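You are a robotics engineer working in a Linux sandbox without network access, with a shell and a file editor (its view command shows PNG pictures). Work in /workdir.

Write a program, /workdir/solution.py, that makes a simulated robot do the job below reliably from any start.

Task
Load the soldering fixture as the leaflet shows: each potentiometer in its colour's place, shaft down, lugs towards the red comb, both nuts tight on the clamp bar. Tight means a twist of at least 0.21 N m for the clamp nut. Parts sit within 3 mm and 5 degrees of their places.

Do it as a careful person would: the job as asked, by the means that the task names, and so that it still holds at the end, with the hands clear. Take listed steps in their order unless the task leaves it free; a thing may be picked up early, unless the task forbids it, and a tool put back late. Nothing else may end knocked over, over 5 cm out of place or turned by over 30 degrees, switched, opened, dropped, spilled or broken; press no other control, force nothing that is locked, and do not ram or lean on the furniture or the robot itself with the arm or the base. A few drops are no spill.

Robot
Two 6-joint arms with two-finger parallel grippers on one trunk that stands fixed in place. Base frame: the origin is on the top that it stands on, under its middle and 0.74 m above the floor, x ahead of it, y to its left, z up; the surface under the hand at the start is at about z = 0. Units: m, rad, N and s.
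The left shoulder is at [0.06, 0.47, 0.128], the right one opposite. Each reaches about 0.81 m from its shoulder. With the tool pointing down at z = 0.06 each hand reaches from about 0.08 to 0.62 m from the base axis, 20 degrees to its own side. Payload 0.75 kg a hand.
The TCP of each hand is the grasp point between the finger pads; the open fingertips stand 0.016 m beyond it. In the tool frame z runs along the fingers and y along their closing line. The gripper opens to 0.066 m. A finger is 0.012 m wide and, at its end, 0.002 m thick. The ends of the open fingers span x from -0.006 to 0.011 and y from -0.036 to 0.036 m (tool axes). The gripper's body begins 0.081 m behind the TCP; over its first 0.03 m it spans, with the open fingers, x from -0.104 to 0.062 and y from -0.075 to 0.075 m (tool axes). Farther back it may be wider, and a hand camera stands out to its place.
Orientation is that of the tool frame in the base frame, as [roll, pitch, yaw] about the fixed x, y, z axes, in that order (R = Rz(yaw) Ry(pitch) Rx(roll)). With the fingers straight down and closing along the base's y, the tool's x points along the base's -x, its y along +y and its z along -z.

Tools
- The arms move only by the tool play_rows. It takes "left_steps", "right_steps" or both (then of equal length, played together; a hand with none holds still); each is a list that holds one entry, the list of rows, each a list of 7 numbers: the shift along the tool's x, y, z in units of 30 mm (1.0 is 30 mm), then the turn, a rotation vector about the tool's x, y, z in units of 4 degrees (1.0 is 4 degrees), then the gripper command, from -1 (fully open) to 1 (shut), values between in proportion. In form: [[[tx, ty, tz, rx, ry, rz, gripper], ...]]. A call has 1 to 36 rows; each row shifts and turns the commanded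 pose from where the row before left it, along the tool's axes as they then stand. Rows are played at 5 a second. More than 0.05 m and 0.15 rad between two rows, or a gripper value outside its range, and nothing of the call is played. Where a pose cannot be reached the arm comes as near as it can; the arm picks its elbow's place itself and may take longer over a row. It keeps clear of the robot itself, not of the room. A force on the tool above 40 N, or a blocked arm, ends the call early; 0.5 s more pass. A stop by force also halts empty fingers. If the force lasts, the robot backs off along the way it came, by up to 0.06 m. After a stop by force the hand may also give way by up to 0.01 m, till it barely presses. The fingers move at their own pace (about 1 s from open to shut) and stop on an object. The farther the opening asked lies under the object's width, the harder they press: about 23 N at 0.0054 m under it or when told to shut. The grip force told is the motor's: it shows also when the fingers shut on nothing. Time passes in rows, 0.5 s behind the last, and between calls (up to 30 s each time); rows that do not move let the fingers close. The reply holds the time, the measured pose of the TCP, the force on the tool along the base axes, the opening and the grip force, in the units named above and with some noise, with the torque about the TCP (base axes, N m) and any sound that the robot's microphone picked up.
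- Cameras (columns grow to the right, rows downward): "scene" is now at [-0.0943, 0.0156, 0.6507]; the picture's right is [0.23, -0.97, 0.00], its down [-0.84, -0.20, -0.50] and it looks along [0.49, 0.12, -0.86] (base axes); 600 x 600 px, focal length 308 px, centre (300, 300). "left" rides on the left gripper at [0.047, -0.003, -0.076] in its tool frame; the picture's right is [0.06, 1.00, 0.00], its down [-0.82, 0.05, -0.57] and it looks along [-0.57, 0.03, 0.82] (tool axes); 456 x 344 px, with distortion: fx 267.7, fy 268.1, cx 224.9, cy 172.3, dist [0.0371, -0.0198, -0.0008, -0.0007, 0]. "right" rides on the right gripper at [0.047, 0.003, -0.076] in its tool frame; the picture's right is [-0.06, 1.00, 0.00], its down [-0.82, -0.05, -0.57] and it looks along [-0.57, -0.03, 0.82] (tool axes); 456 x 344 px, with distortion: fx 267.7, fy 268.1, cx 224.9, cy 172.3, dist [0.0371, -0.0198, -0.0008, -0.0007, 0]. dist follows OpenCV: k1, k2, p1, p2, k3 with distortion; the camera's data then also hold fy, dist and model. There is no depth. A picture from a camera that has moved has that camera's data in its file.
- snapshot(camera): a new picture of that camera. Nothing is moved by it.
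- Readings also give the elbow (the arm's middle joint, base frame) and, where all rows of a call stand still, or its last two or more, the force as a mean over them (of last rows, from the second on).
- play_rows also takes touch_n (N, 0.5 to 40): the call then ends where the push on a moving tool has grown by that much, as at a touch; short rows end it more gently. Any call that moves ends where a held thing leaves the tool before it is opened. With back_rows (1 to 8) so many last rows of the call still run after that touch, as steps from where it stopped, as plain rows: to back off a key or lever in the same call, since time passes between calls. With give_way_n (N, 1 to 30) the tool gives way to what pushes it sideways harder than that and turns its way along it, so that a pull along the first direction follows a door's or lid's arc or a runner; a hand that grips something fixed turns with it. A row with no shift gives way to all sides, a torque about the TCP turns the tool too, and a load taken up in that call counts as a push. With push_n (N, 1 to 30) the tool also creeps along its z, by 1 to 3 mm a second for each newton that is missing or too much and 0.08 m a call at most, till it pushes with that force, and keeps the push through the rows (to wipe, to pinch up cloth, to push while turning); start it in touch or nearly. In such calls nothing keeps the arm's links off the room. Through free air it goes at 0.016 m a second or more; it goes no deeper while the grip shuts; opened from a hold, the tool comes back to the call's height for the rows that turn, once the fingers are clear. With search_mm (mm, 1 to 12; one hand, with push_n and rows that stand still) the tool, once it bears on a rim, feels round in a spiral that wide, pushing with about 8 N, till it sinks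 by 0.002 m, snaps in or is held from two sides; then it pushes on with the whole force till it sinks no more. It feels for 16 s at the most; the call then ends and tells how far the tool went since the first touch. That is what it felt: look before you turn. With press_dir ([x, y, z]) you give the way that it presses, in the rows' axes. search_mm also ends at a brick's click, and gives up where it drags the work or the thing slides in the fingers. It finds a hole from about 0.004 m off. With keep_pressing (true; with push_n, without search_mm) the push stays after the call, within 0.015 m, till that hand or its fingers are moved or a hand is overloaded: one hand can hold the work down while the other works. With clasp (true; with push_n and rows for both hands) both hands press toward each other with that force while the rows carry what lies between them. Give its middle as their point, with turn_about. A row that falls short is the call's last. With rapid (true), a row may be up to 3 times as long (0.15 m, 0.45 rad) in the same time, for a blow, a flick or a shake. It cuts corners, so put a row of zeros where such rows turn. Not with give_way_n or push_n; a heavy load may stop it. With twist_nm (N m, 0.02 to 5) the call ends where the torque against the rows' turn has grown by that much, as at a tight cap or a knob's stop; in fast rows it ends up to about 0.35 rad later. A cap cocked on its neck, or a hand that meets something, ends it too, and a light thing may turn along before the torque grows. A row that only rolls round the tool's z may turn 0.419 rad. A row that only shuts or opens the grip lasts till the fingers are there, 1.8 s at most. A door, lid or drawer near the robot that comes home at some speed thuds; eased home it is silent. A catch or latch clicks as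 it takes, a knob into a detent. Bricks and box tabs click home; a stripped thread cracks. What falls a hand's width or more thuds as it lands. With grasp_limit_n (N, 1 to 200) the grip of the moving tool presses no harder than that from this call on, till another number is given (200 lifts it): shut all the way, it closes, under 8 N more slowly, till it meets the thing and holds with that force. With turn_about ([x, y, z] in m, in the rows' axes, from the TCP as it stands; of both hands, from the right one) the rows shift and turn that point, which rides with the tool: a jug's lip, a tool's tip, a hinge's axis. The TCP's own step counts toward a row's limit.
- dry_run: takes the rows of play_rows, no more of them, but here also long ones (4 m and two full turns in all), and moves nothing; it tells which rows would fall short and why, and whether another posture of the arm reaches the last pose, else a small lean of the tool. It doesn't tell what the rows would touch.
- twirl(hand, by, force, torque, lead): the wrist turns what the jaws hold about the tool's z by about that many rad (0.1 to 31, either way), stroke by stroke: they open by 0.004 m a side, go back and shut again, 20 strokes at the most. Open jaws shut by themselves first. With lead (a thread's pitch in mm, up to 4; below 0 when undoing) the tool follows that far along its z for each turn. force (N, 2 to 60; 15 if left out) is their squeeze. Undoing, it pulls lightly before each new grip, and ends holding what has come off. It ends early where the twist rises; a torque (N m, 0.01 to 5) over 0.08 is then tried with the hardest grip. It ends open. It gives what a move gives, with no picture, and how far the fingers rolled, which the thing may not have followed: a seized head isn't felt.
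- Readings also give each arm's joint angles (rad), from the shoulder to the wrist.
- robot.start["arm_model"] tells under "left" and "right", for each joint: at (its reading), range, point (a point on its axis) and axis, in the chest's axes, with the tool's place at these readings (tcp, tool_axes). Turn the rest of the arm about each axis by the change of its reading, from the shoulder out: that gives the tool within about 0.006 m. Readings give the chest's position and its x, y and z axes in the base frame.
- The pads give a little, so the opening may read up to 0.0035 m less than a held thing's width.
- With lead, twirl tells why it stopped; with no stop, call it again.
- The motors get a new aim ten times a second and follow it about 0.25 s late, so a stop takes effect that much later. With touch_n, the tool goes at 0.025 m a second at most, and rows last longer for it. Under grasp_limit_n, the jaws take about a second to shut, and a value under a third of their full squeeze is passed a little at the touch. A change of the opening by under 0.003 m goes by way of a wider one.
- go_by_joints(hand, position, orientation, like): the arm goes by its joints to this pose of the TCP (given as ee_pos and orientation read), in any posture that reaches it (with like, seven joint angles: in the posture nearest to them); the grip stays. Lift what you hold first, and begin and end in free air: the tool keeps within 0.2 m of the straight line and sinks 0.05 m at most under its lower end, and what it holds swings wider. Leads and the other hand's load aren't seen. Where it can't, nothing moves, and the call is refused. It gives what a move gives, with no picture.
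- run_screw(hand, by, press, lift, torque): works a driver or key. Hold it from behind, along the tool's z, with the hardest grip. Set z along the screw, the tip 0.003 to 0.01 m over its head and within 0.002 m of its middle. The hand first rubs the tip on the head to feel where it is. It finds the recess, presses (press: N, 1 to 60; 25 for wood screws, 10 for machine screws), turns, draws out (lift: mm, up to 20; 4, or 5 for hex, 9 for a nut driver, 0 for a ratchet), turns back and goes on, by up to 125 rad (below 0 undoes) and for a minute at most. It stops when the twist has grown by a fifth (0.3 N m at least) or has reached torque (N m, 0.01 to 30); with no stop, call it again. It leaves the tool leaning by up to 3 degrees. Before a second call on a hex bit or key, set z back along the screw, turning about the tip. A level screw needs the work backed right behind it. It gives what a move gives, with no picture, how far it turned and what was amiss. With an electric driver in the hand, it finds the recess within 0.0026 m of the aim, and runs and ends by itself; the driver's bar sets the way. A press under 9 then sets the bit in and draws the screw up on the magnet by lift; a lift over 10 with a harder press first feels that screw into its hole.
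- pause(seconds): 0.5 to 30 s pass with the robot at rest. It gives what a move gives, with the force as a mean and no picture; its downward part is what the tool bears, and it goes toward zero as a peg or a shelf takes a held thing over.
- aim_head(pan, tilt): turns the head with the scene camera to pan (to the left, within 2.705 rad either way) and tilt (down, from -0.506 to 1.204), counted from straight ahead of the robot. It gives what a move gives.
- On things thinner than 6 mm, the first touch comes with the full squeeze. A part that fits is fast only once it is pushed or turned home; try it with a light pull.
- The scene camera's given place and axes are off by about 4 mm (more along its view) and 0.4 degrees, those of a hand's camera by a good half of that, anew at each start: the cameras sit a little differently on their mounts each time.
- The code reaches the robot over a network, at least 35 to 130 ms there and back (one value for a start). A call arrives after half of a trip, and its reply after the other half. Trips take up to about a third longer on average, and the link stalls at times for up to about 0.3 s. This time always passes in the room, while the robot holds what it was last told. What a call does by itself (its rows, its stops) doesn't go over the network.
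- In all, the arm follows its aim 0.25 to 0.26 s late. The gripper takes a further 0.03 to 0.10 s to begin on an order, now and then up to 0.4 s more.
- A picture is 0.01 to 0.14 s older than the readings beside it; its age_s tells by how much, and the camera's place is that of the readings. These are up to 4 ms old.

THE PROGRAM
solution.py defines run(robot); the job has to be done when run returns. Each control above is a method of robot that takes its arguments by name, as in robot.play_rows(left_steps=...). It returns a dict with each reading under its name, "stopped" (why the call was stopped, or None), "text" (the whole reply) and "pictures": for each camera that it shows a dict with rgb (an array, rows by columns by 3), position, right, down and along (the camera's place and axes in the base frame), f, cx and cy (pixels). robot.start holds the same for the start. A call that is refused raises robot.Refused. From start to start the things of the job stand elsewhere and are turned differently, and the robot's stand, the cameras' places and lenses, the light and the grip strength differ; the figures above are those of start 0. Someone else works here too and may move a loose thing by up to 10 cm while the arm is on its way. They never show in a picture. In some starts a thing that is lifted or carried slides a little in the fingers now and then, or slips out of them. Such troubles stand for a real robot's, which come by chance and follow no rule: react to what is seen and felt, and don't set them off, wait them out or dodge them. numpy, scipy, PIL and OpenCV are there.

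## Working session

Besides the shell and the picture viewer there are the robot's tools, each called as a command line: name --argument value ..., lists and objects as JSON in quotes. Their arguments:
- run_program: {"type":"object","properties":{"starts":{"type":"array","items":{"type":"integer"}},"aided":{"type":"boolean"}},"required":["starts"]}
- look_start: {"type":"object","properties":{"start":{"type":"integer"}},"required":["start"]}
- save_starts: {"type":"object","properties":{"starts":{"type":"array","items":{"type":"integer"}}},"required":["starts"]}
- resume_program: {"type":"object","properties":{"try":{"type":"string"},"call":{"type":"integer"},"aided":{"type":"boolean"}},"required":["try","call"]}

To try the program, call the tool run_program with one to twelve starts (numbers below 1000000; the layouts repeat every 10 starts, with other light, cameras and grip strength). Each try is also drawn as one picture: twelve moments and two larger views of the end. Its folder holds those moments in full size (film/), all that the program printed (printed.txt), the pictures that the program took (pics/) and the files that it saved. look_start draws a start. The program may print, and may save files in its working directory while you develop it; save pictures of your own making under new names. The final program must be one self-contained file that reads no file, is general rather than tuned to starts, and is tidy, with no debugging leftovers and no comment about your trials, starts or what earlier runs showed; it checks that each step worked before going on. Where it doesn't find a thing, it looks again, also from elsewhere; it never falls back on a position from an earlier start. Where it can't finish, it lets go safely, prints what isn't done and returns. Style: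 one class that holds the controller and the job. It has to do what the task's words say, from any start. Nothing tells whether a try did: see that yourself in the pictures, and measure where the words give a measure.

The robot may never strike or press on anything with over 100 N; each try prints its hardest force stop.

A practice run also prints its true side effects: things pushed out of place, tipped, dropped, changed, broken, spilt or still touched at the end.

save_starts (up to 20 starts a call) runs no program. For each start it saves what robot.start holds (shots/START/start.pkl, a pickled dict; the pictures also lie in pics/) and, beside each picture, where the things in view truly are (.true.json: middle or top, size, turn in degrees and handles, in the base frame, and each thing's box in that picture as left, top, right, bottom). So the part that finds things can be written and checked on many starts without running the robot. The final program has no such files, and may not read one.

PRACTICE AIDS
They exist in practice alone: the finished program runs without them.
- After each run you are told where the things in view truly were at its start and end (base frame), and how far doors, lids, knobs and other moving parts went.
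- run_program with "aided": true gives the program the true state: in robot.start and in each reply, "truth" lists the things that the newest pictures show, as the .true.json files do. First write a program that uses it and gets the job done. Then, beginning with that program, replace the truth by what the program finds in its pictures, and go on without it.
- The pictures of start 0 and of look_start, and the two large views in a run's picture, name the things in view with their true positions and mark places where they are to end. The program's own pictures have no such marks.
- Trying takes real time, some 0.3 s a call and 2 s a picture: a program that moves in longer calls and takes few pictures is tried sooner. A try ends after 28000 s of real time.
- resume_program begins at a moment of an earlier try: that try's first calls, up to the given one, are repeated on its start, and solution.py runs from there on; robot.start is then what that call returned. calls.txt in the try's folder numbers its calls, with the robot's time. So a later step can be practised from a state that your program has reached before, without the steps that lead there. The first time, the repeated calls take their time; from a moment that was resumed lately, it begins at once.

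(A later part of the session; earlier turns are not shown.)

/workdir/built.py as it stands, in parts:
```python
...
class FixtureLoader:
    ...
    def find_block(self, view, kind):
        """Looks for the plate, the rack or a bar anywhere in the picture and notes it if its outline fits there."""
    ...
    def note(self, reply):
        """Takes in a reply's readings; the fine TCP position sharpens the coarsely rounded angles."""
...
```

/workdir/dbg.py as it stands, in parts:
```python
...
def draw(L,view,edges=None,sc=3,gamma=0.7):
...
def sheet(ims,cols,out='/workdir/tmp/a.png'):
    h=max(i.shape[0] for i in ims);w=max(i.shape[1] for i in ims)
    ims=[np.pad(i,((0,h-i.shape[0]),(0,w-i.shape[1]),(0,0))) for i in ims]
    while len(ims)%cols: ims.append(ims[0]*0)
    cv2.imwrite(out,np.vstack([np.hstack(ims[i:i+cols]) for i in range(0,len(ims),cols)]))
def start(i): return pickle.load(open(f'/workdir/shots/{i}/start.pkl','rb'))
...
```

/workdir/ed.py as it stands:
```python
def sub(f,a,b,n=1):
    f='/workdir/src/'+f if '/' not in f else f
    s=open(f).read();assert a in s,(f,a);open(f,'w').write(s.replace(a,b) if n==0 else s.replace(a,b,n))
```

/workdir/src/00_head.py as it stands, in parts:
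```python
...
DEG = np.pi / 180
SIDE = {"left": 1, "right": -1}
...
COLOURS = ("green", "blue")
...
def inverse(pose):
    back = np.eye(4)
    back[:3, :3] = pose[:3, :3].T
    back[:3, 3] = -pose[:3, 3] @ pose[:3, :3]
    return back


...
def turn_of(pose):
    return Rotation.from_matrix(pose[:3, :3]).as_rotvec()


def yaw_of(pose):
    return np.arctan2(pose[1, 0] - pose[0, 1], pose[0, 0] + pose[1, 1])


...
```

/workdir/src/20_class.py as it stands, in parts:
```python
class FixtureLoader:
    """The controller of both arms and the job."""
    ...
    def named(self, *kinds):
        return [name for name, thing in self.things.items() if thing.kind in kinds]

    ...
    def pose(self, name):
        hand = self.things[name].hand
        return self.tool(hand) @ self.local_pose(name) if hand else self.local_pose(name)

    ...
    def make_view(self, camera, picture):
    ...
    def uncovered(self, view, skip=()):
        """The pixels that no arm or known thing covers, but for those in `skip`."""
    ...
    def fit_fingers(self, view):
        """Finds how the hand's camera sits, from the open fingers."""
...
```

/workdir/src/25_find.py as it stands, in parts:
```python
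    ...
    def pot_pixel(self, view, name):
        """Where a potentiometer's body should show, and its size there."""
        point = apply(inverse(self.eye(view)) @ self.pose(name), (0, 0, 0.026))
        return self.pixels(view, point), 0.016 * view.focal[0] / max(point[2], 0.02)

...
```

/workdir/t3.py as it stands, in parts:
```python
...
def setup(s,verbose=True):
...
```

```bash
cd /workdir && cat src/25_find.py src/30_motion.py t3.py dbg.py dev.py build.py ed.py
```

```text
    # ------------------------------------------------------------------ finding things

    def on_bench(self, points, margin=0.0):
        x, y = apply(inverse(self.pose("plate")), points).T[:2] / MM
        return (BENCH_X[0] + margin < x) & (x < BENCH_X[1] - margin) & (BENCH_Y[0] + margin < y) & (y < BENCH_Y[1] - margin)

    def plan_view(self, view, height, skip):
        """The picture laid on a level plane in cells of 2 mm: colours, which cells show, and where they are."""
        x, y = np.meshgrid(np.arange(-0.12, 0.7, 2 * MM), np.arange(-0.42, 0.68, 2 * MM))
        cells = np.stack([x, y, np.full_like(x, height)], axis=-1)
        pixels = np.float32(self.pixels(view, apply(inverse(self.eye(view)), cells)))
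        shown = cv2.remap(self.uncovered(view, skip), pixels, None, cv2.INTER_NEAREST) > 0
        if "plate" in self.things:
            shown &= self.on_bench(cells.reshape(-1, 3), -30).reshape(x.shape)
        return cv2.remap(view.rgb, pixels, None, cv2.INTER_LINEAR), shown, cells

    def best_pattern(self, view, kind, height, field, spots, yaws):
        """The level pose at which spots (x and y in mm, weight) add up highest on a field made from the plan view."""
        rgb, shown, cells = self.plan_view(view, height * MM, [kind, *self.named("nut", *COLOURS)])
        values = np.float32(field(rgb) * shown)
        best = (-np.inf, None)
        for yaw in yaws:
            kernel = np.zeros((181, 181), np.float32)
            column, row = (apply(spin(z=yaw), spots * (0.5, 0.5, 0))[:, :2] + 90).round().astype(int).T
            np.add.at(kernel, (row, column), spots[:, 2])
            _, score, _, (column, row) = cv2.minMaxLoc(cv2.filter2D(values, -1, kernel, borderType=cv2.BORDER_CONSTANT))
            if score > best[0]:
                best = (score, frame((*cells[row, column, :2], 0), (0, 0, yaw)))
        return best

    def find_block(self, view, kind):
        """Looks for the plate, the rack or a bar anywhere in the picture and notes it if its outline fits there."""
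        low, high = self.shapes[kind].boxes[0] / MM
        if kind == "nest":
            holes = [(x, 0, 1 / 14) for x in (-STUD_X, *PLACES_X[:-1], STUD_X)]
            spots = np.array(holes + [(x + s * 8.8, -11.5, 1 / 45) for x in PLACES_X for s in ENDS])

            def field(rgb):
                dark = tone_of(rgb, "dark")
                return np.clip(5 * (cv2.GaussianBlur(dark, (0, 0), 0.8) - cv2.GaussianBlur(dark, (0, 0), 2.5)), -0.5, 1)
        else:
            x, y = np.meshgrid(np.arange(low[0] - 13, high[0] + 14, 2), np.arange(low[1] - 13, high[1] + 14, 2))
            outside = np.maximum.reduce([low[0] - x, x - high[0], low[1] - y, y - high[1]])
            weights = (outside < 0) / np.sum(outside < 0) - (outside > 4) / np.sum(outside > 4)
            spots = np.column_stack([x.ravel(), y.ravel(), weights.ravel()])

            def field(rgb):
                tone = {"plate": "dark", "rack": "wood", "comb": "red", "clamp": "orange"}[kind]
                level = tone_of(rgb, tone) - tone_of(np.full(3, 140.0), tone)
                return np.clip(level - (2 * np.maximum(tone_of(rgb, "red") - 0.6, 0) if kind == "clamp" else 0)
                               - (np.maximum(tone_of(rgb, "green") + 0.6, 0) if kind == "comb" else 0), 0, 1)
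        yaws = {"plate": np.arange(-130, -50, 2), "nest": np.arange(0, 360, 1.5)}.get(kind, np.arange(-90, 90, 2.5))
        score, pose = self.best_pattern(view, kind, 0.8 * high[2] if kind != "nest" else high[2], field, spots, yaws * DEG)
        if score < 0.25:
            return False
        self.put(kind, kind, pose, [4, 4, 0.05, 0.05, 0.05, 1.2])
        if self.fit([view], [kind], [kind]).get(kind, 0) < self.MATCH:
            self.forget(kind)
        return kind in self.things

    def find_leaflet(self, view):
        """The leaflet leans behind the plate; its outline tells just where."""
        self.put("leaflet", "leaflet", self.pose("plate") @ frame((0, 0.17, 0), (-20 * DEG, 0, 0)), [16, 16, 5, 1, 1, 2.5])
        if self.fit([view], ["leaflet"], ["leaflet"]).get("leaflet", 0) < self.MATCH:
            self.things["leaflet"].anchor = self.things["leaflet"].anchor @ shift(y=-0.025)

    def new_name(self, kind):
        self.count += 1
        return f"{kind} {self.count}"

    def colour_spots(self, view, colour):
        """Pixels of the patches of this colour that have a potentiometer's size and lie on the bench."""
        mask = np.uint8(tone_of(view.rgb, colour) > 0.36)
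        clear = self.uncovered(view, [name for name in self.things if name != "leaflet"])
        _, labels, stats, centres = cv2.connectedComponentsWithStats(cv2.morphologyEx(mask, cv2.MORPH_CLOSE, np.ones((2, 2))))
        points = self.on_level(view, centres, 0.02)
        depth = apply(inverse(self.eye(view)), points)[:, 2]
        sizes = stats[:, 4] / (0.016 * view.focal[0] / depth) ** 2
        for label in np.flatnonzero(sizes[1:] > 8) + 1:
            cv2.fillConvexPoly(clear, cv2.convexHull(cv2.findNonZero(np.uint8(labels == label))), 0)
        return [centres[k] for k in range(1, len(centres))
                if 0.25 < sizes[k] < 4.5 and stats[k, 4] >= 5 and clear[labels == k].mean() > 0.8
                and self.on_bench(points[k]) and (view.camera == "scene" or depth[k] < 0.45)]

    def pot_pixel(self, view, name):
        """Where a potentiometer's body should show, and its size there."""
        point = apply(inverse(self.eye(view)) @ self.pose(name), (0, 0, 0.026))
        return self.pixels(view, point), 0.016 * view.focal[0] / max(point[2], 0.02)

    def spot_pots(self, view):
        """Notes the potentiometers that are new in this picture and forgets the loose ones that have gone."""
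        for colour in COLOURS:
            spots = self.colour_spots(view, colour)
            strength = tone_of(view.rgb, colour)
            for name in self.named(colour):
                thing, (pixel, size) = self.things[name], self.pot_pixel(view, name)
                reach = size * (0.75 if thing.examined else 1.5)
                near = [k for k, spot in enumerate(spots) if np.linalg.norm(spot - pixel) < reach]
                if near:
                    spots.pop(min(near, key=lambda k: np.linalg.norm(spots[k] - pixel)))
                elif not thing.hand and not thing.seated and size > 5 and self.shows(view, name, pixel, 1.5 * size):
                    if cv2.getRectSubPix(strength, (int(size),) * 2, tuple(pixel)).max() < 0.3:
                        self.forget(name)
            for point in self.on_level(view, spots, 0.026) if spots else ():
                self.put(self.new_name(colour), colour, shift(*point[:2]), [6, 6, 6, 1, 1, 1])

    def shows(self, view, name, pixel, radius):
        """Whether nothing else known covers the picture round this pixel."""
        free = np.float32(self.uncovered(view, [name, "plate"]))
        inside = np.all((pixel > radius) & (pixel < np.subtract(free.shape[::-1], radius)))
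        return inside and cv2.getRectSubPix(free, (int(radius) + 1,) * 2, tuple(pixel)).min() > 0.5

    def spot_nuts(self, view):
        """Notes the dark discs of a nut's size that are new in this picture."""
        rgb, shown, cells = self.plan_view(view, 0.011, self.named(*COLOURS))
        dark = np.float32(tone_of(rgb, "dark") - tone_of(np.full(3, 140.0), "dark"))
        plain = np.ptp(rgb, axis=2) < 0.25 * rgb.max(axis=2) + 8
        x, y = np.meshgrid(*[np.arange(-26, 27, 2)] * 2)
        inner, ring = np.hypot(x, y) < 13, np.abs(np.hypot(x, y) - 22) < 3.5

        def share(where, kernel):
            return cv2.filter2D(np.float32(where), -1, kernel / kernel.sum())
        score = share((dark > 1.1) & shown & plain, inner) - 2 * share((dark > 1.1) & shown, ring) - 0.3 * share(~shown, ring)
        score -= share(shown & ~plain, ring) / 2
        for _ in range(4):
            _, best, _, (column, row) = cv2.minMaxLoc(cv2.GaussianBlur(score, (0, 0), 1))
            if best < 0.45:
                break
            cv2.circle(score, (column, row), 12, 0, -1)
            name = self.new_name("nut")
            self.put(name, "nut", shift(*cells[row, column, :2]), [3, 3, 0.05, 0.05, 0.05, 0.05])
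            if not self.on_bench(cells[row, column]) or self.fit([view], [name], [name]).get(name, 0) < self.MATCH:
                self.forget(name)

    def pot_evidence(self, view, name):
        """For each pixel, how much it speaks for body, disc, lug board and bare metal."""
        rgb = view.rgb
        coloured = np.clip(8 * (tone_of(rgb, self.things[name].kind) - 0.33), -2, 2)
        light = np.log(rgb.mean(axis=2) + 8)
        size = int(self.pot_pixel(view, name)[1])
        around = np.log(cv2.medianBlur(np.uint8(rgb.mean(axis=2).clip(0, 255)), 2 * size + 1) + 8.0)
        brown = np.minimum(tone_of(rgb, "red"), tone_of(rgb, "wood"))
        board = np.clip(12 * (brown - 0.07), -1.2, 3) * np.clip((110 - rgb[..., 1]) / 30, -0.3, 1) ** (brown > 0.07)
        metal = np.clip(8 * cv2.GaussianBlur(np.abs(light - around), (0, 0), size / 25) - 0.5, -0.5, 0.7)
        metal = np.where(np.ptp(rgb, axis=2) > 0.22 * rgb.max(axis=2), -0.5, metal)
        pale = np.clip(5 * (light - np.log(100)), -1.5, 0.7) - np.maximum(coloured, 0)
        fields = np.stack([coloured, pale, board, metal]) * self.uncovered(view, [name, "plate", "rack", *self.named(*COLOURS)])
        return np.pad(fields, ((0, 0), (1, 1), (1, 1)))

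    def pot_scores(self, view, evidence, turns, centres):
        """How well each guess at a potentiometer's turn and body centre explains the picture."""
        eye, surface = self.eye(view), self.surface
        origin = np.einsum("hji,hj->hi", turns, eye[:3, 3] - centres)
        sight = origin[:, None] - surface.points
        facing = np.maximum(np.einsum("hpi,pi->hp", unit(sight), surface.normals), 0)
        half = np.array([7.7, 7.7, 5.7]) * MM
        low, high = (-half - surface.points) / (sight + 1e-9), (half - surface.points) / (sight + 1e-9)
        enter, leave = np.minimum(low, high).max(axis=2), np.maximum(low, high).min(axis=2)
        points = (surface.points @ turns.transpose(0, 2, 1) + centres[:, None] - eye[:3, 3]) @ eye[:3, :3]
        column, row = np.clip(self.pixels(view, points).round() + 1, 0, np.subtract(evidence.shape[:0:-1], 1)).astype(int).T
        weights = facing * ((enter > leave) | (leave < 0)) * surface.areas / points[..., 2] ** 2
        return np.sum(weights * evidence[surface.looks, row.T, column.T], axis=1) * view.focal[0] ** 2

    def identify(self, views, name):
        """Finds how a potentiometer stands or lies, from close pictures. True if one pose fits them."""
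        view, colour = views[-1], self.things[name].kind
        pixel, size = self.pot_pixel(view, name)
        spots = [spot for spot in self.colour_spots(view, colour) if np.linalg.norm(spot - pixel) < 1.6 * size]
        if not spots:
            return False
        pixel = min(spots, key=lambda spot: np.linalg.norm(spot - pixel))
        rests = [(spin(), 26), (spin(x=np.pi), 6), (spin(x=-np.pi / 2), 8), (spin(y=np.pi / 2), 8), (spin(y=-np.pi / 2), 8),
                 (spin(x=125 * DEG), 13), (spin(x=45 * DEG), 17)]
        evidence = [self.pot_evidence(each, name) for each in views]

        def scores(turns, centres):
            return sum(self.pot_scores(*pair, turns, centres) for pair in zip(views, evidence)) / size ** 2

        ray = unit(self.on_level(view, pixel, 0)[0] - self.eye(view)[:3, 3])
        found = []
        for rest, height in rests:
            yaws = np.arange(0, 360, 10) * DEG
            turns = np.tile([(spin(z=yaw) @ rest)[:3, :3] for yaw in yaws], (3, 1, 1))
            centres = np.repeat([self.on_level(view, pixel, (height + up) * MM)[0] for up in (0, 12, 26)], len(yaws), axis=0)
            for width in (1, 0.7, 0.45, 0.3):
                best = np.argsort(-scores(turns, centres))[:8]
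                turns, centres = np.repeat(turns[best], 12, axis=0), np.repeat(centres[best], 12, axis=0)
                noise = self.random.normal(size=(len(turns), 7)) * width * (np.arange(len(turns)) % 12 > 0)[:, None]
                turns = Rotation.from_rotvec(noise[:, :3] * 7 * DEG).as_matrix() @ turns
                centres = centres + noise[:, 3:6] * 0.8 * MM + noise[:, 6:] * ray * 5 * MM
            score = scores(turns, centres)
            best = np.argmax(score)
            pose = frame(centres[best], Rotation.from_matrix(turns[best]).as_rotvec()) @ shift(z=-0.026)
            lowest = apply(pose, self.shapes[colour].cloud)[:, 2].min()
            found.append((score[best] - 0.02 * min(abs(lowest) / MM, 10), pose))
        found.sort(key=lambda pair: -pair[0])
        self.ranking = found
        self.put(name, colour, found[0][1] @ shift(z=0.026), [2, 2, 2, 5, 5, 5])
        return self.settle_pot(views, name)

    def settle_pot(self, views, name):
        """Sharpens a potentiometer's pose, and sets it square if it rests flat on the table."""
        colour = self.things[name].kind
        guess = self.things[name].anchor
        self.put(name, colour, guess @ shift(z=-0.026), [0] * 6)
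        lever = adjoint(shift(z=0.026))
        self.covariance[self.slots[name], self.slots[name]] = lever @ np.diag(np.square([3 * MM] * 3 + [5 * DEG] * 3)) @ lever.T
        before = self.state.copy(), self.covariance.copy()
        if self.fit(views, [name]).get(name, 0) < self.MATCH:
            return False
        pose = self.pose(name)
        axis = np.argmax(np.abs(pose[2, :3]))
        up = pose[:3, axis] * np.sign(pose[2, axis])
        centre = apply(pose, (0, 0, 0.026))
        square = shift(*centre) @ frame(turn=np.cross(up, (0, 0, 1))) @ shift(*-centre) @ pose
        lowest = apply(square, self.shapes[colour].cloud)[:, 2].min()
        if up[2] > np.cos(9 * DEG) and abs(lowest) < 2.2 * MM:
            self.state, self.covariance = before
            level = np.arange(3) != axis
            self.put(name, colour, shift(z=-lowest) @ square, np.r_[np.where(level, 2, 0.1), np.where(level, 0.2, 3)])
            if self.fit(views, [name]).get(name, 0) < self.MATCH:
                return False
        self.things[name].examined = True
        return True

    # ------------------------------------------------------------------ moving

    def note(self, reply):
        """Takes in a reply's readings; the fine TCP position sharpens the coarsely rounded angles."""
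        for hand, arm in self.arms.items():
            q = arm.signs * np.array(reply[hand + "_joint angles"])[arm.joints]
            read, tcp, twists = self.read_pose(reply, hand), self.links(hand, q)[-1], self.joint_twists(hand, q)
            rows = np.vstack([12 * (twists[:3] + np.cross(twists[3:].T, tcp[:3, 3]).T), twists[3:], np.eye(6)])
            misses = np.r_[12 * (read - tcp)[:3, 3], turn_of(read @ inverse(tcp)), np.zeros(6)]
            arm.q = q + np.linalg.lstsq(rows, misses, rcond=None)[0]
            arm.opening = reply[hand + "_opening"]
            arm.force = np.array(reply.get(hand + "_mean force", reply[hand + "_wrist_force"]))
        return reply

    def play(self, hand, aims, **options):
        """Commands these joint angles, one set a row; a row that would be too long is split."""
        arm = self.arms[hand]
        rows, ends = [], []
        for aim in aims:
            start = ends[-1] if ends else arm.aim
            step = inverse(self.links(hand, start)[-1]) @ self.links(hand, aim)[-1]
            parts = int(max(np.linalg.norm(step[:3, 3]) / 0.046, np.linalg.norm(turn_of(step)) / 0.14)) + 1
            for part in range(1, parts + 1):
                before = ends[-1] if ends else arm.aim
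                ends.append(start + (aim - start) * part / parts)
                step = inverse(self.links(hand, before)[-1]) @ self.links(hand, ends[-1])[-1]
                rows.append([*(step[:3, 3] / 0.03).tolist(), *(turn_of(step) / (4 * DEG)).tolist(), arm.grip])
        for first in range(0, len(rows), 36):
            reply = self.note(self.robot.play_rows(**{hand + "_steps": [rows[first:first + 36]]}, **options))
            arm.aim = ends[first:first + 36][-1]
            if reply["stopped"]:
                arm.aim = arm.q.copy()
                break
        return reply

from dbg import *
def setup(s,verbose=True):
    L=FixtureLoader(SimpleNamespace(start=s));L.note(s)
    for h in SIDE: L.fit_fingers(L.make_view(h,s['pictures'][h]))
    v=L.make_view('scene',s['pictures']['scene']);E=[]
    ok=L.find_block(v,'plate');E+=L.edges
    L.put('plate','plate',L.pose('plate'),[0]*6)
    L.find_leaflet(v);E+=L.edges
    for k in('rack','comb','clamp','nest'):
        if not L.find_block(v,k): print('no',k)
        E+=L.edges
    L.spot_pots(v);L.spot_nuts(v)
    return L,v,E
KIND={'nest bar':'nest','clamp bar':'clamp','lead comb':'comb','clamp nut':'nut','green potentiometer':'green','blue potentiometer':'blue'}
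if __name__=='__main__':
  ims=[]
  for i in range(10):
    t0=time.time();L,v,E=setup(start(i));out=[]
    left=set(L.things)
    for t in truth(i):
        if t['name'] not in KIND: continue
        c=[(np.linalg.norm(L.pose(n)[:2,3]-t['centre'][:2]),n) for n in L.named(KIND[t['name']])]
        d,n=min(c,default=(9,0))
        if d>.025: out.append('MISS '+t['name']+str(t['centre']));continue
        left.discard(n);out.append(f"{n[:2]}{d*1e3:.0f}"+(f"/{wrap(yaw_of(L.pose(n))-t['yaw']*DEG)/DEG:.0f}" if n in BARS else ''))
    lf=inverse(L.pose('plate'))@L.pose('leaflet')
    print(i,round(time.time()-t0,1),L.pose('plate')[:2,3]*1e3,round(yaw_of(L.pose('plate'))/DEG,1),'leaf',lf[:3,3]*1e3,turn_of(lf)/DEG,' '.join(out),[(n,L.pose(n)[:2,3]) for n in left-{'plate','rack','leaflet'}])
    im=draw(L,v,E,sc=2)
    cs,_=cv2.findContours(L.uncovered(v,list(L.things)),cv2.RETR_LIST,cv2.CHAIN_APPROX_NONE);cv2.drawContours(im,[np.int32(c*2) for c in cs],-1,(255,100,0),1)
    ims.append(im[150:850,100:1050])
  sheet([ims[k] for k in (0,2,5,7)],2)
import glob,pickle,json,sys,time,cv2,numpy as np
np.set_printoptions(precision=2,suppress=True,linewidth=170)
def source(): return ''.join(open(f).read() for f in sorted(glob.glob('/workdir/src/[0-9]*.py')))
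exec(compile(source(),'built.py','exec'));open('/workdir/built.py','w').write(source())
def draw(L,view,edges=None,sc=3,gamma=0.7):
    im=cv2.resize((255*(view.rgb.clip(0,255)/255)**gamma).astype(np.uint8)[...,::-1],None,fx=sc,fy=sc,interpolation=cv2.INTER_CUBIC)
    if view.camera!='scene':
        cs,_=cv2.findContours(L.free_pixels(view,0),cv2.RETR_LIST,cv2.CHAIN_APPROX_NONE)
        cv2.drawContours(im,[np.int32((c+.5)*sc) for c in cs],-1,(255,100,0),1)
    for e in (L.edges if edges is None else edges):
        if e.view is not view: continue
        for i,p in enumerate(e.pixel):
            ok=hasattr(e,'miss') and e.trust[i]>0.2 and abs(e.miss[i])<1
            cv2.circle(im,tuple(np.int32(((p+.5)*sc-.5)*16).tolist()),12,(0,255,0) if ok else (0,0,255),-1,cv2.LINE_AA,4)
    return im
def sheet(ims,cols,out='/workdir/tmp/a.png'):
    h=max(i.shape[0] for i in ims);w=max(i.shape[1] for i in ims)
    ims=[np.pad(i,((0,h-i.shape[0]),(0,w-i.shape[1]),(0,0))) for i in ims]
    while len(ims)%cols: ims.append(ims[0]*0)
    cv2.imwrite(out,np.vstack([np.hstack(ims[i:i+cols]) for i in range(0,len(ims),cols)]))
def start(i): return pickle.load(open(f'/workdir/shots/{i}/start.pkl','rb'))
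def truth(i):
    seen={}
    for c in ['scene','left','right']:
        for t in json.load(open(f'/workdir/shots/{i}/pics/000_{c}.true.json'))['things']: seen[(t['name'],tuple(t['centre']))]=t
    return list(seen.values())

# ---------------------------------------------------------------- development only
import pickle, time, os, traceback
np.set_printoptions(precision=2, suppress=True, linewidth=200)
class Recorder:
    def __init__(self, robot):
        self._r = robot; self.log = []; self.start = robot.start; self.Refused = robot.Refused
    def __getattr__(self, name):
        f = getattr(self._r, name)
        def call(**k):
            try: r = f(**k)
            except self.Refused as e:
                self.log.append((name, k, {'refused': str(e)})); raise
            self.log.append((name, k, r)); return r
        return call
    def save(self):
        pickle.dump((self.start, self.log), open('log.pkl', 'wb'))
def run(robot):
    R = Recorder(robot)
    try: experiment(R)
    except Exception: traceback.print_exc(); print(traceback.format_exc())
    R.save()
import sys,glob
s=''.join(open(f).read() for f in sorted(glob.glob('/workdir/src/[0-9]*.py')))
for f in sys.argv[1:]: s+='\n'+open(f).read()
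compile(s,'s','exec');open('/workdir/solution.py','w').write(s)
def sub(f,a,b,n=1):
    f='/workdir/src/'+f if '/' not in f else f
    s=open(f).read();assert a in s,(f,a);open(f,'w').write(s.replace(a,b) if n==0 else s.replace(a,b,n))
```

```bash
cd /workdir && python -c "
from ed import *
sub('25_find.py','np.zeros((181, 181), np.float32)','np.zeros((221, 221), np.float32)')
sub('25_find.py','[:, :2] + 90)','[:, :2] + 110)')
" && time python t3.py; cat shots/0/pics/000_scene.true.json | head -60
```

```text
{"time_s": 0.0, "things": [{"name": "nest bar", "centre": [0.205, -0.105, 0.013], "size": [0.306, 0.028, 0.025], "yaw": -4.0, "tilt": 0, "foot_top_z": [0.0, 0.025], "box": [362, 285, 401, 415]}, {"name": "clamp bar", "centre": [0.225, -0.197, 0.007], "size": [0.306, 0.014, 0.014], "yaw": 13.0, "tilt": 0, "foot_top_z": [0.0, 0.014], "box": [409, 286, 444, 418]}, {"name": "lead comb", "centre": [0.294, -0.278, 0.014], "size": [0.266, 0.014, 0.028], "yaw": -177.0, "tilt": 0, "foot_top_z": [0.0, 0.028], "box": [453, 276, 473, 383]}, {"name": "green potentiometer", "centre": [0.141, 0.342, 0.016], "size": [0.016, 0.028, 0.032], "yaw": 21.0, "tilt": 0, "foot_top_z": [0.0, 0.032], "box": [176, 320, 190, 330]}, {"name": "green potentiometer", "centre": [0.395, 0.313, 0.016], "size": [0.016, 0.028, 0.032], "yaw": 61.0, "tilt": 0, "foot_top_z": [0.0, 0.032], "box": [227, 239, 239, 251]}, {"name": "blue potentiometer", "centre": [0.352, 0.523, 0.016], "size": [0.016, 0.028, 0.032], "yaw": 94.0, "tilt": 0, "foot_top_z": [0.0, 0.032], "box": [148, 237, 158, 249]}, {"name": "green potentiometer", "centre": [0.389, 0.175, 0.016], "size": [0.016, 0.028, 0.032], "yaw": 38.0, "tilt": 0, "foot_top_z": [0.0, 0.032], "box": [277, 250, 289, 261]}, {"name": "blue potentiometer", "centre":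 [0.44, 0.332, 0.016], "size": [0.016, 0.028, 0.032], "yaw": -13.0, "tilt": 0, "foot_top_z": [0.0, 0.032], "box": [226, 224, 237, 235]}, {"name": "blue potentiometer", "centre": [0.343, 0.28, 0.016], "size": [0.016, 0.028, 0.032], "yaw": 44.0, "tilt": 0, "foot_top_z": [0.0, 0.032], "box": [233, 257, 244, 266]}, {"name": "green potentiometer", "centre": [0.247, 0.542, 0.016], "size": [0.016, 0.028, 0.032], "yaw": 86.0, "tilt": 0, "foot_top_z": [0.0, 0.032], "box": [120, 267, 133, 279]}, {"name": "blue potentiometer", "centre": [0.157, 0.233, 0.016], "size": [0.016, 0.028, 0.032], "yaw": -151.0, "tilt": 0, "foot_top_z": [0.0, 0.032], "box": [225, 322, 239, 333]}, {"name": "clamp nut", "centre": [0.138, 0.082, 0.008], "size": [0.03, 0.03, 0.015], "yaw": 68.0, "tilt": 0, "foot_top_z": [0.0, 0.015], "box": [288, 346, 301, 361]}, {"name": "clamp nut", "centre": [0.377, 0.122, 0.008], "size": [0.03, 0.03, 0.015], "yaw": 94.0, "tilt": 0, "foot_top_z": [0.0, 0.015], "box": [296, 259, 308, 271]}, {"name": "thumb nut", "centre": [0.403, -0.468, 0.008], "size": [0.025, 0.025, 0.015], "yaw": 90.0, "tilt": 0, "foot_top_z": [0.0, 0.015], "box": [534, 297, 548, 308]}, {"name": "thumb nut", "centre": [0.338, -0.468, 0.008], "size": [0.025, 0.025, 0.015], "yaw": 90.0, "tilt": 0, "foot_top_z": [0.0, 0.015], "box": [539, 320, 553, 331]}, {"name": "spacer", "centre": [0.273, -0.468, 0.017], "size": [0.014, 0.014, 0.034], "yaw": 90.0, "tilt": 0, "foot_top_z": [0.0, 0.034], "box": [544, 344, 562, 356]}]}Traceback (most recent call last):
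  File "/workdir/t3.py", line 18, in <module>
    t0=time.time();L,v,E=setup(start(i));out=[]
                         ~~~~~^^^^^^^^^^
  File "/workdir/t3.py", line 7, in setup
    L.put('plate','plate',L.pose('plate'),[0]*6)
                          ~~~~~~^^^^^^^^^
  File "built.py", line 349, in pose
    hand = self.things[name].hand
           ~~~~~~~~~~~^^^^^^
KeyError: 'plate'

real	0m1.534s
user	0m1.677s
sys	0m0.147s
```

```bash
cd /workdir && cat > t4.py <<'E'
from dbg import *
s=start(0)
L=FixtureLoader(SimpleNamespace(start=s));L.note(s)
for h in SIDE: print(L.fit_fingers(L.make_view(h,s['pictures'][h])))
v=L.make_view('scene',s['pictures']['scene'])
ob=L.best_pattern
def bp(*a):
    r=ob(*a);print(a[1],r[0],r[1][:2,3],yaw_of(r[1])/DEG);return r
L.best_pattern=bp
of=L.fit
def f(*a):
    r=of(*a);print(r);return r
L.fit=f
print(L.find_block(v,'plate'))
im=draw(L,v,sc=2)
cs,_=cv2.findContours(L.uncovered(v,list(L.things)),cv2.RETR_LIST,cv2.CHAIN_APPROX_NONE);cv2.drawContours(im,[np.int32(c*2) for c in cs],-1,(255,100,0),1)
sheet([im],1)
E
python t4.py
```

```text
0.9886363636363636
0.9772727272727273
plate 0.3682820200920105 [0.26 0.31] -74.0
{'plate': np.float64(0.17763157894736842)}
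False
```

View /workdir/tmp/a.png

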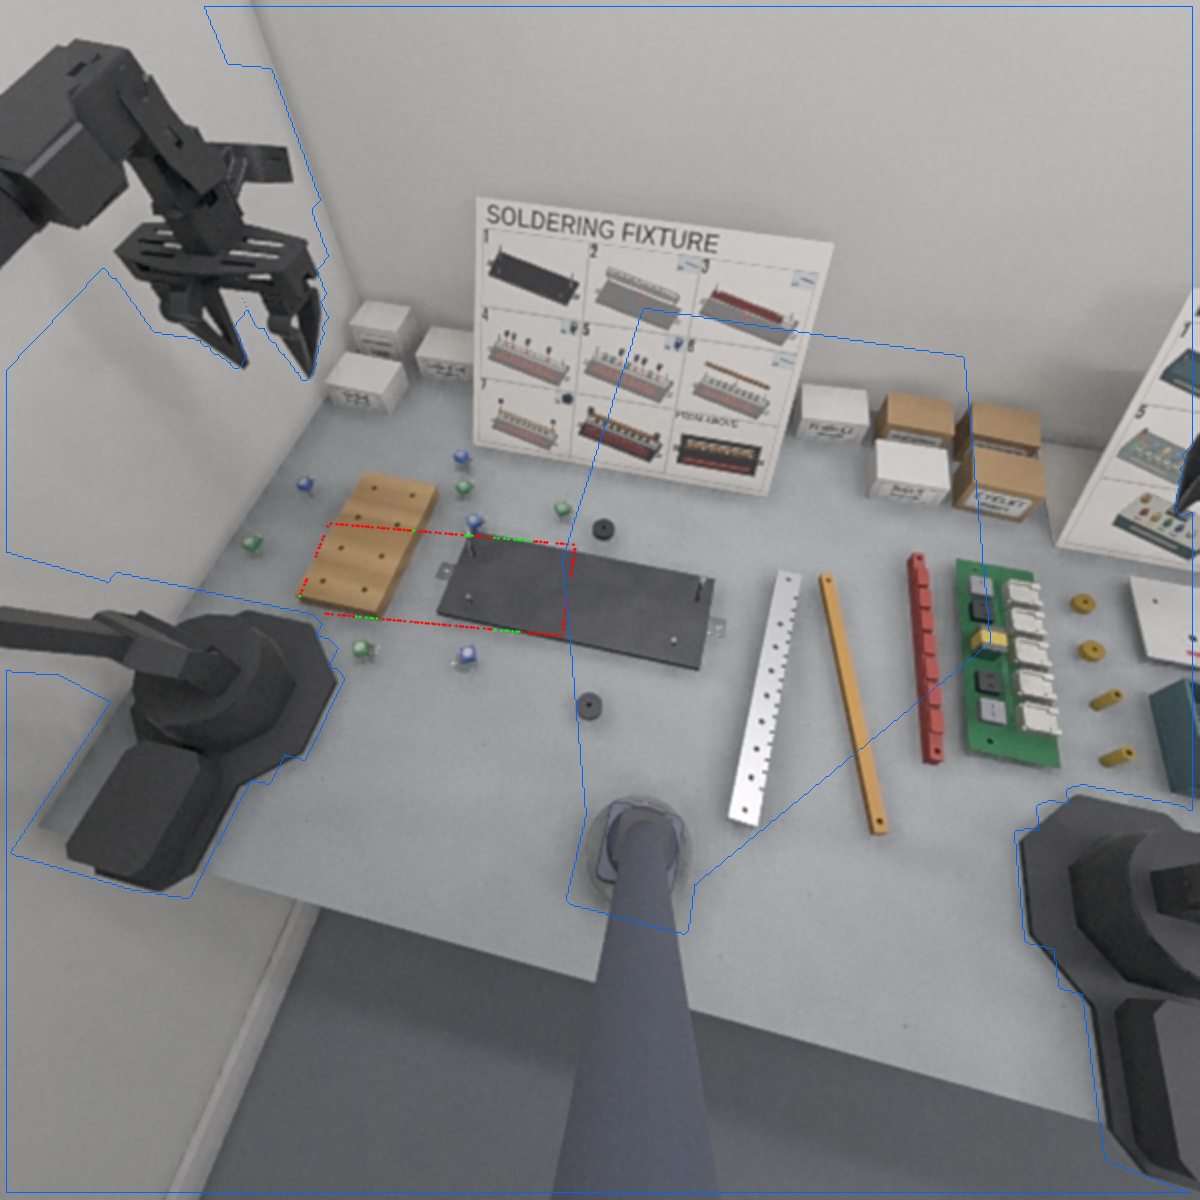

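```bash
cd /workdir && python -c "
from ed import *
sub('20_class.py','''((-36, -36, 0), (36, 36, 560))], 30)''','''((-55, -36, 0), (36, 36, 90)),
                       ((-105, -30, 90), (-10, 30, 270)), ((-170, -30, 270), (-70, 30, 480))], 30)''')
" && time python t3.py
```

```text
0 5.9 [296.48 130.16] -89.9 leaf [  0.73 188.22  -0.89] [-21.09  -0.54  -1.08] ne6/-0 cl7/0 co7/180 gr11 gr14 bl15 gr15 bl8 bl16 gr14 bl12 nu6 nu5 []
1 5.5 [299.68 185.5 ] -89.9 leaf [ -2.45 178.32   0.65] [-20.56  -1.21   1.73] ne4/1 cl4/1 co4/0 gr2 gr2 bl9 gr11 bl1 bl10 gr2 bl5 nu4 nu4 []
2 5.3 [298.42 130.14] -89.7 leaf [ -2.65 186.47  -0.75] [-20.74  -1.12   0.37] ne2/-0 cl3/0 co2/-180 gr7 gr6 bl15 gr16 bl13 bl10 gr2 bl13 nu2 nu2 []
3 5.6 [300.54 132.24] -89.8 leaf [ -9.29 171.85   0.6 ] [-20.7   -0.71   0.59] ne1/-0 cl1/0 co2/0 gr9 gr11 MISS blue potentiometer[0.129, 0.078, 0.016] gr12 bl6 bl7 gr4 bl12 nu4 nu3 []
4 5.9 [349.57 139.57] -89.8 leaf [  0.59 191.88  -4.15] [-20.8   -0.4   -0.64] ne8/0 cl8/1 co8/1 gr24 gr13 bl13 gr15 bl10 bl7 gr5 bl14 nu9 nu8 []
5 6.1 [348.99 127.93] -89.7 leaf [-15.9  183.96  -1.57] [-20.14   0.11  -0.76] ne6/0 cl6/-179 co7/0 gr14 gr7 bl11 gr18 bl6 bl17 gr6 bl5 nu5 nu4 []
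6 5.9 [350.89 101.59] -90.1 leaf [-27.66 156.55   1.02] [-20.02  -0.2    3.05] ne3/-0 cl3/0 co3/-0 gr5 gr9 bl5 gr7 bl7 bl6 gr7 bl6 nu3 nu4 [('blue 9', array([ 0.34, -0.34]))]
7 6.0 [359.52 179.86] -90.1 leaf [  0.65 180.38   0.82] [-20.35  -0.65   0.63] ne6/-0 cl6/0 co7/-0 gr13 gr9 bl2 gr15 bl6 bl12 gr11 bl13 nu7 nu7 []
8 5.9 [297.77 126.52] -90.1 leaf [  0.79 188.4   -0.75] [-20.81  -0.66  -0.96] ne8/-1 cl9/0 co8/-180 gr10 gr21 bl22 gr16 bl20 bl13 gr11 bl10 nu6 nu7 []
9 5.9 [347.1  122.22] -89.6 leaf [ -4.   190.23  -4.3 ] [-21.09  -0.86  -0.31] ne12/0 cl11/0 co12/-0 gr22 gr22 bl16 gr16 bl11 bl20 gr16 bl12 nu11 nu10 []
real	0m58.751s
user	1m8.923s
sys	0m0.838s
```

View /workdir/tmp/a.png

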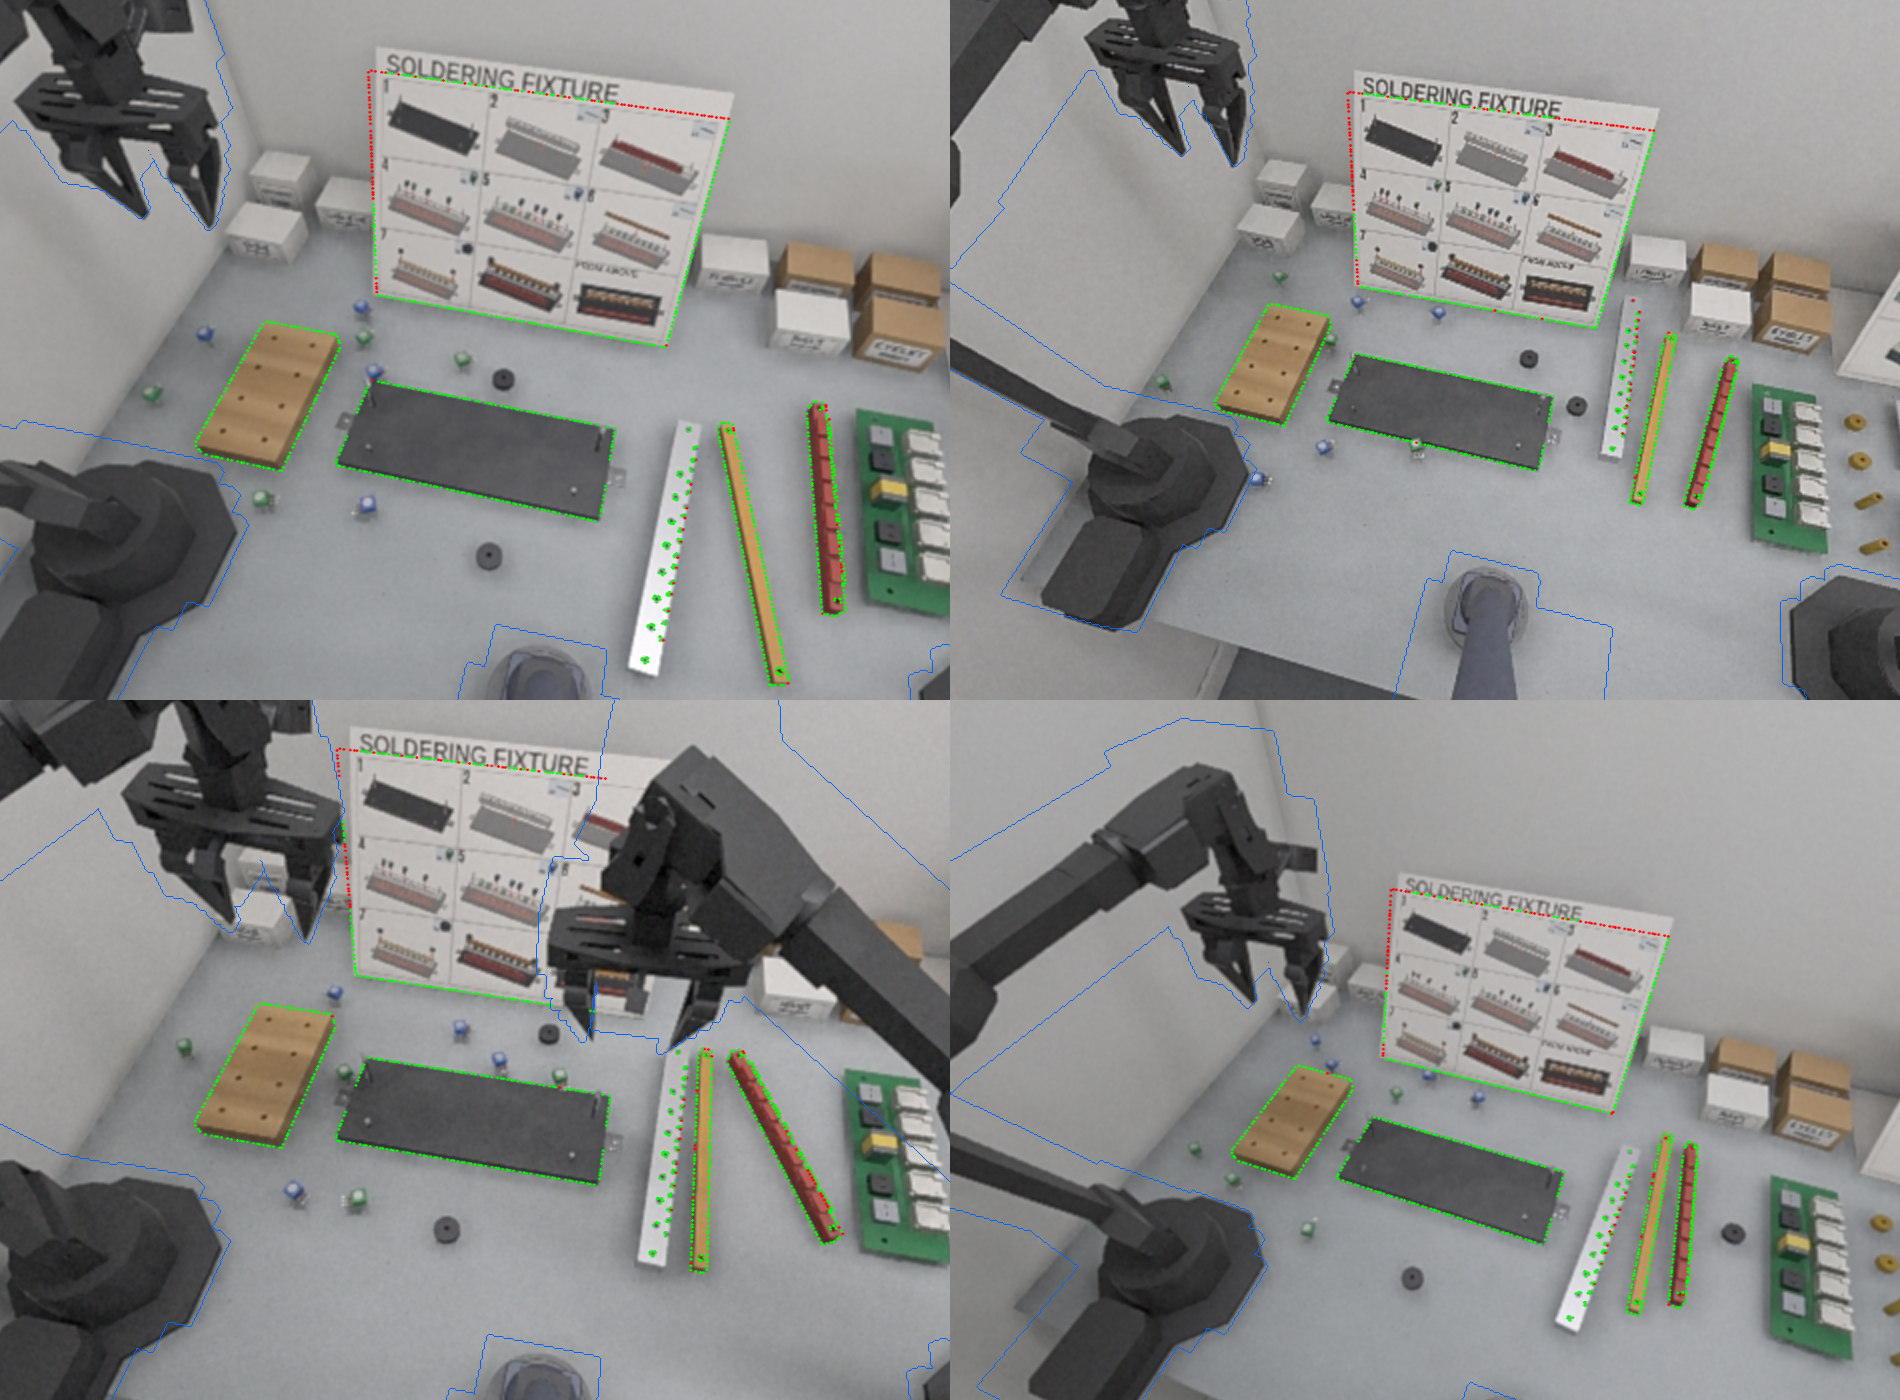

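```bash
cd /workdir && python -c "
from ed import *
sub('10_shapes.py','(0, 281)','(0, 297)')
sub('25_find.py','[16, 16, 5, 1, 1, 2.5]','[16, 16, 5, 2, 1, 2.5]')
" && cat > t4.py <<'E'
from t3 import *
ims=[]
for i in (3,6):
    L,v,E=setup(start(i))
    lf=inverse(L.pose('plate'))@L.pose('leaflet');print(lf[:3,3]*1e3,turn_of(lf)/DEG)
    im=draw(L,v,E,sc=3)
    for n in L.named(*COLOURS):
        p,_=L.pot_pixel(v,n);cv2.circle(im,np.int32(p*3),18,(0,255,255),1)
    ims.append(im[250:1250,250:1750])
sheet(ims,1)
E
python t4.py
```

```text
[ -9.56 162.72  10.23] [-26.95  -0.87  -0.66]
[-21.77 143.7   14.62] [-21.61  -0.35   3.03]
```

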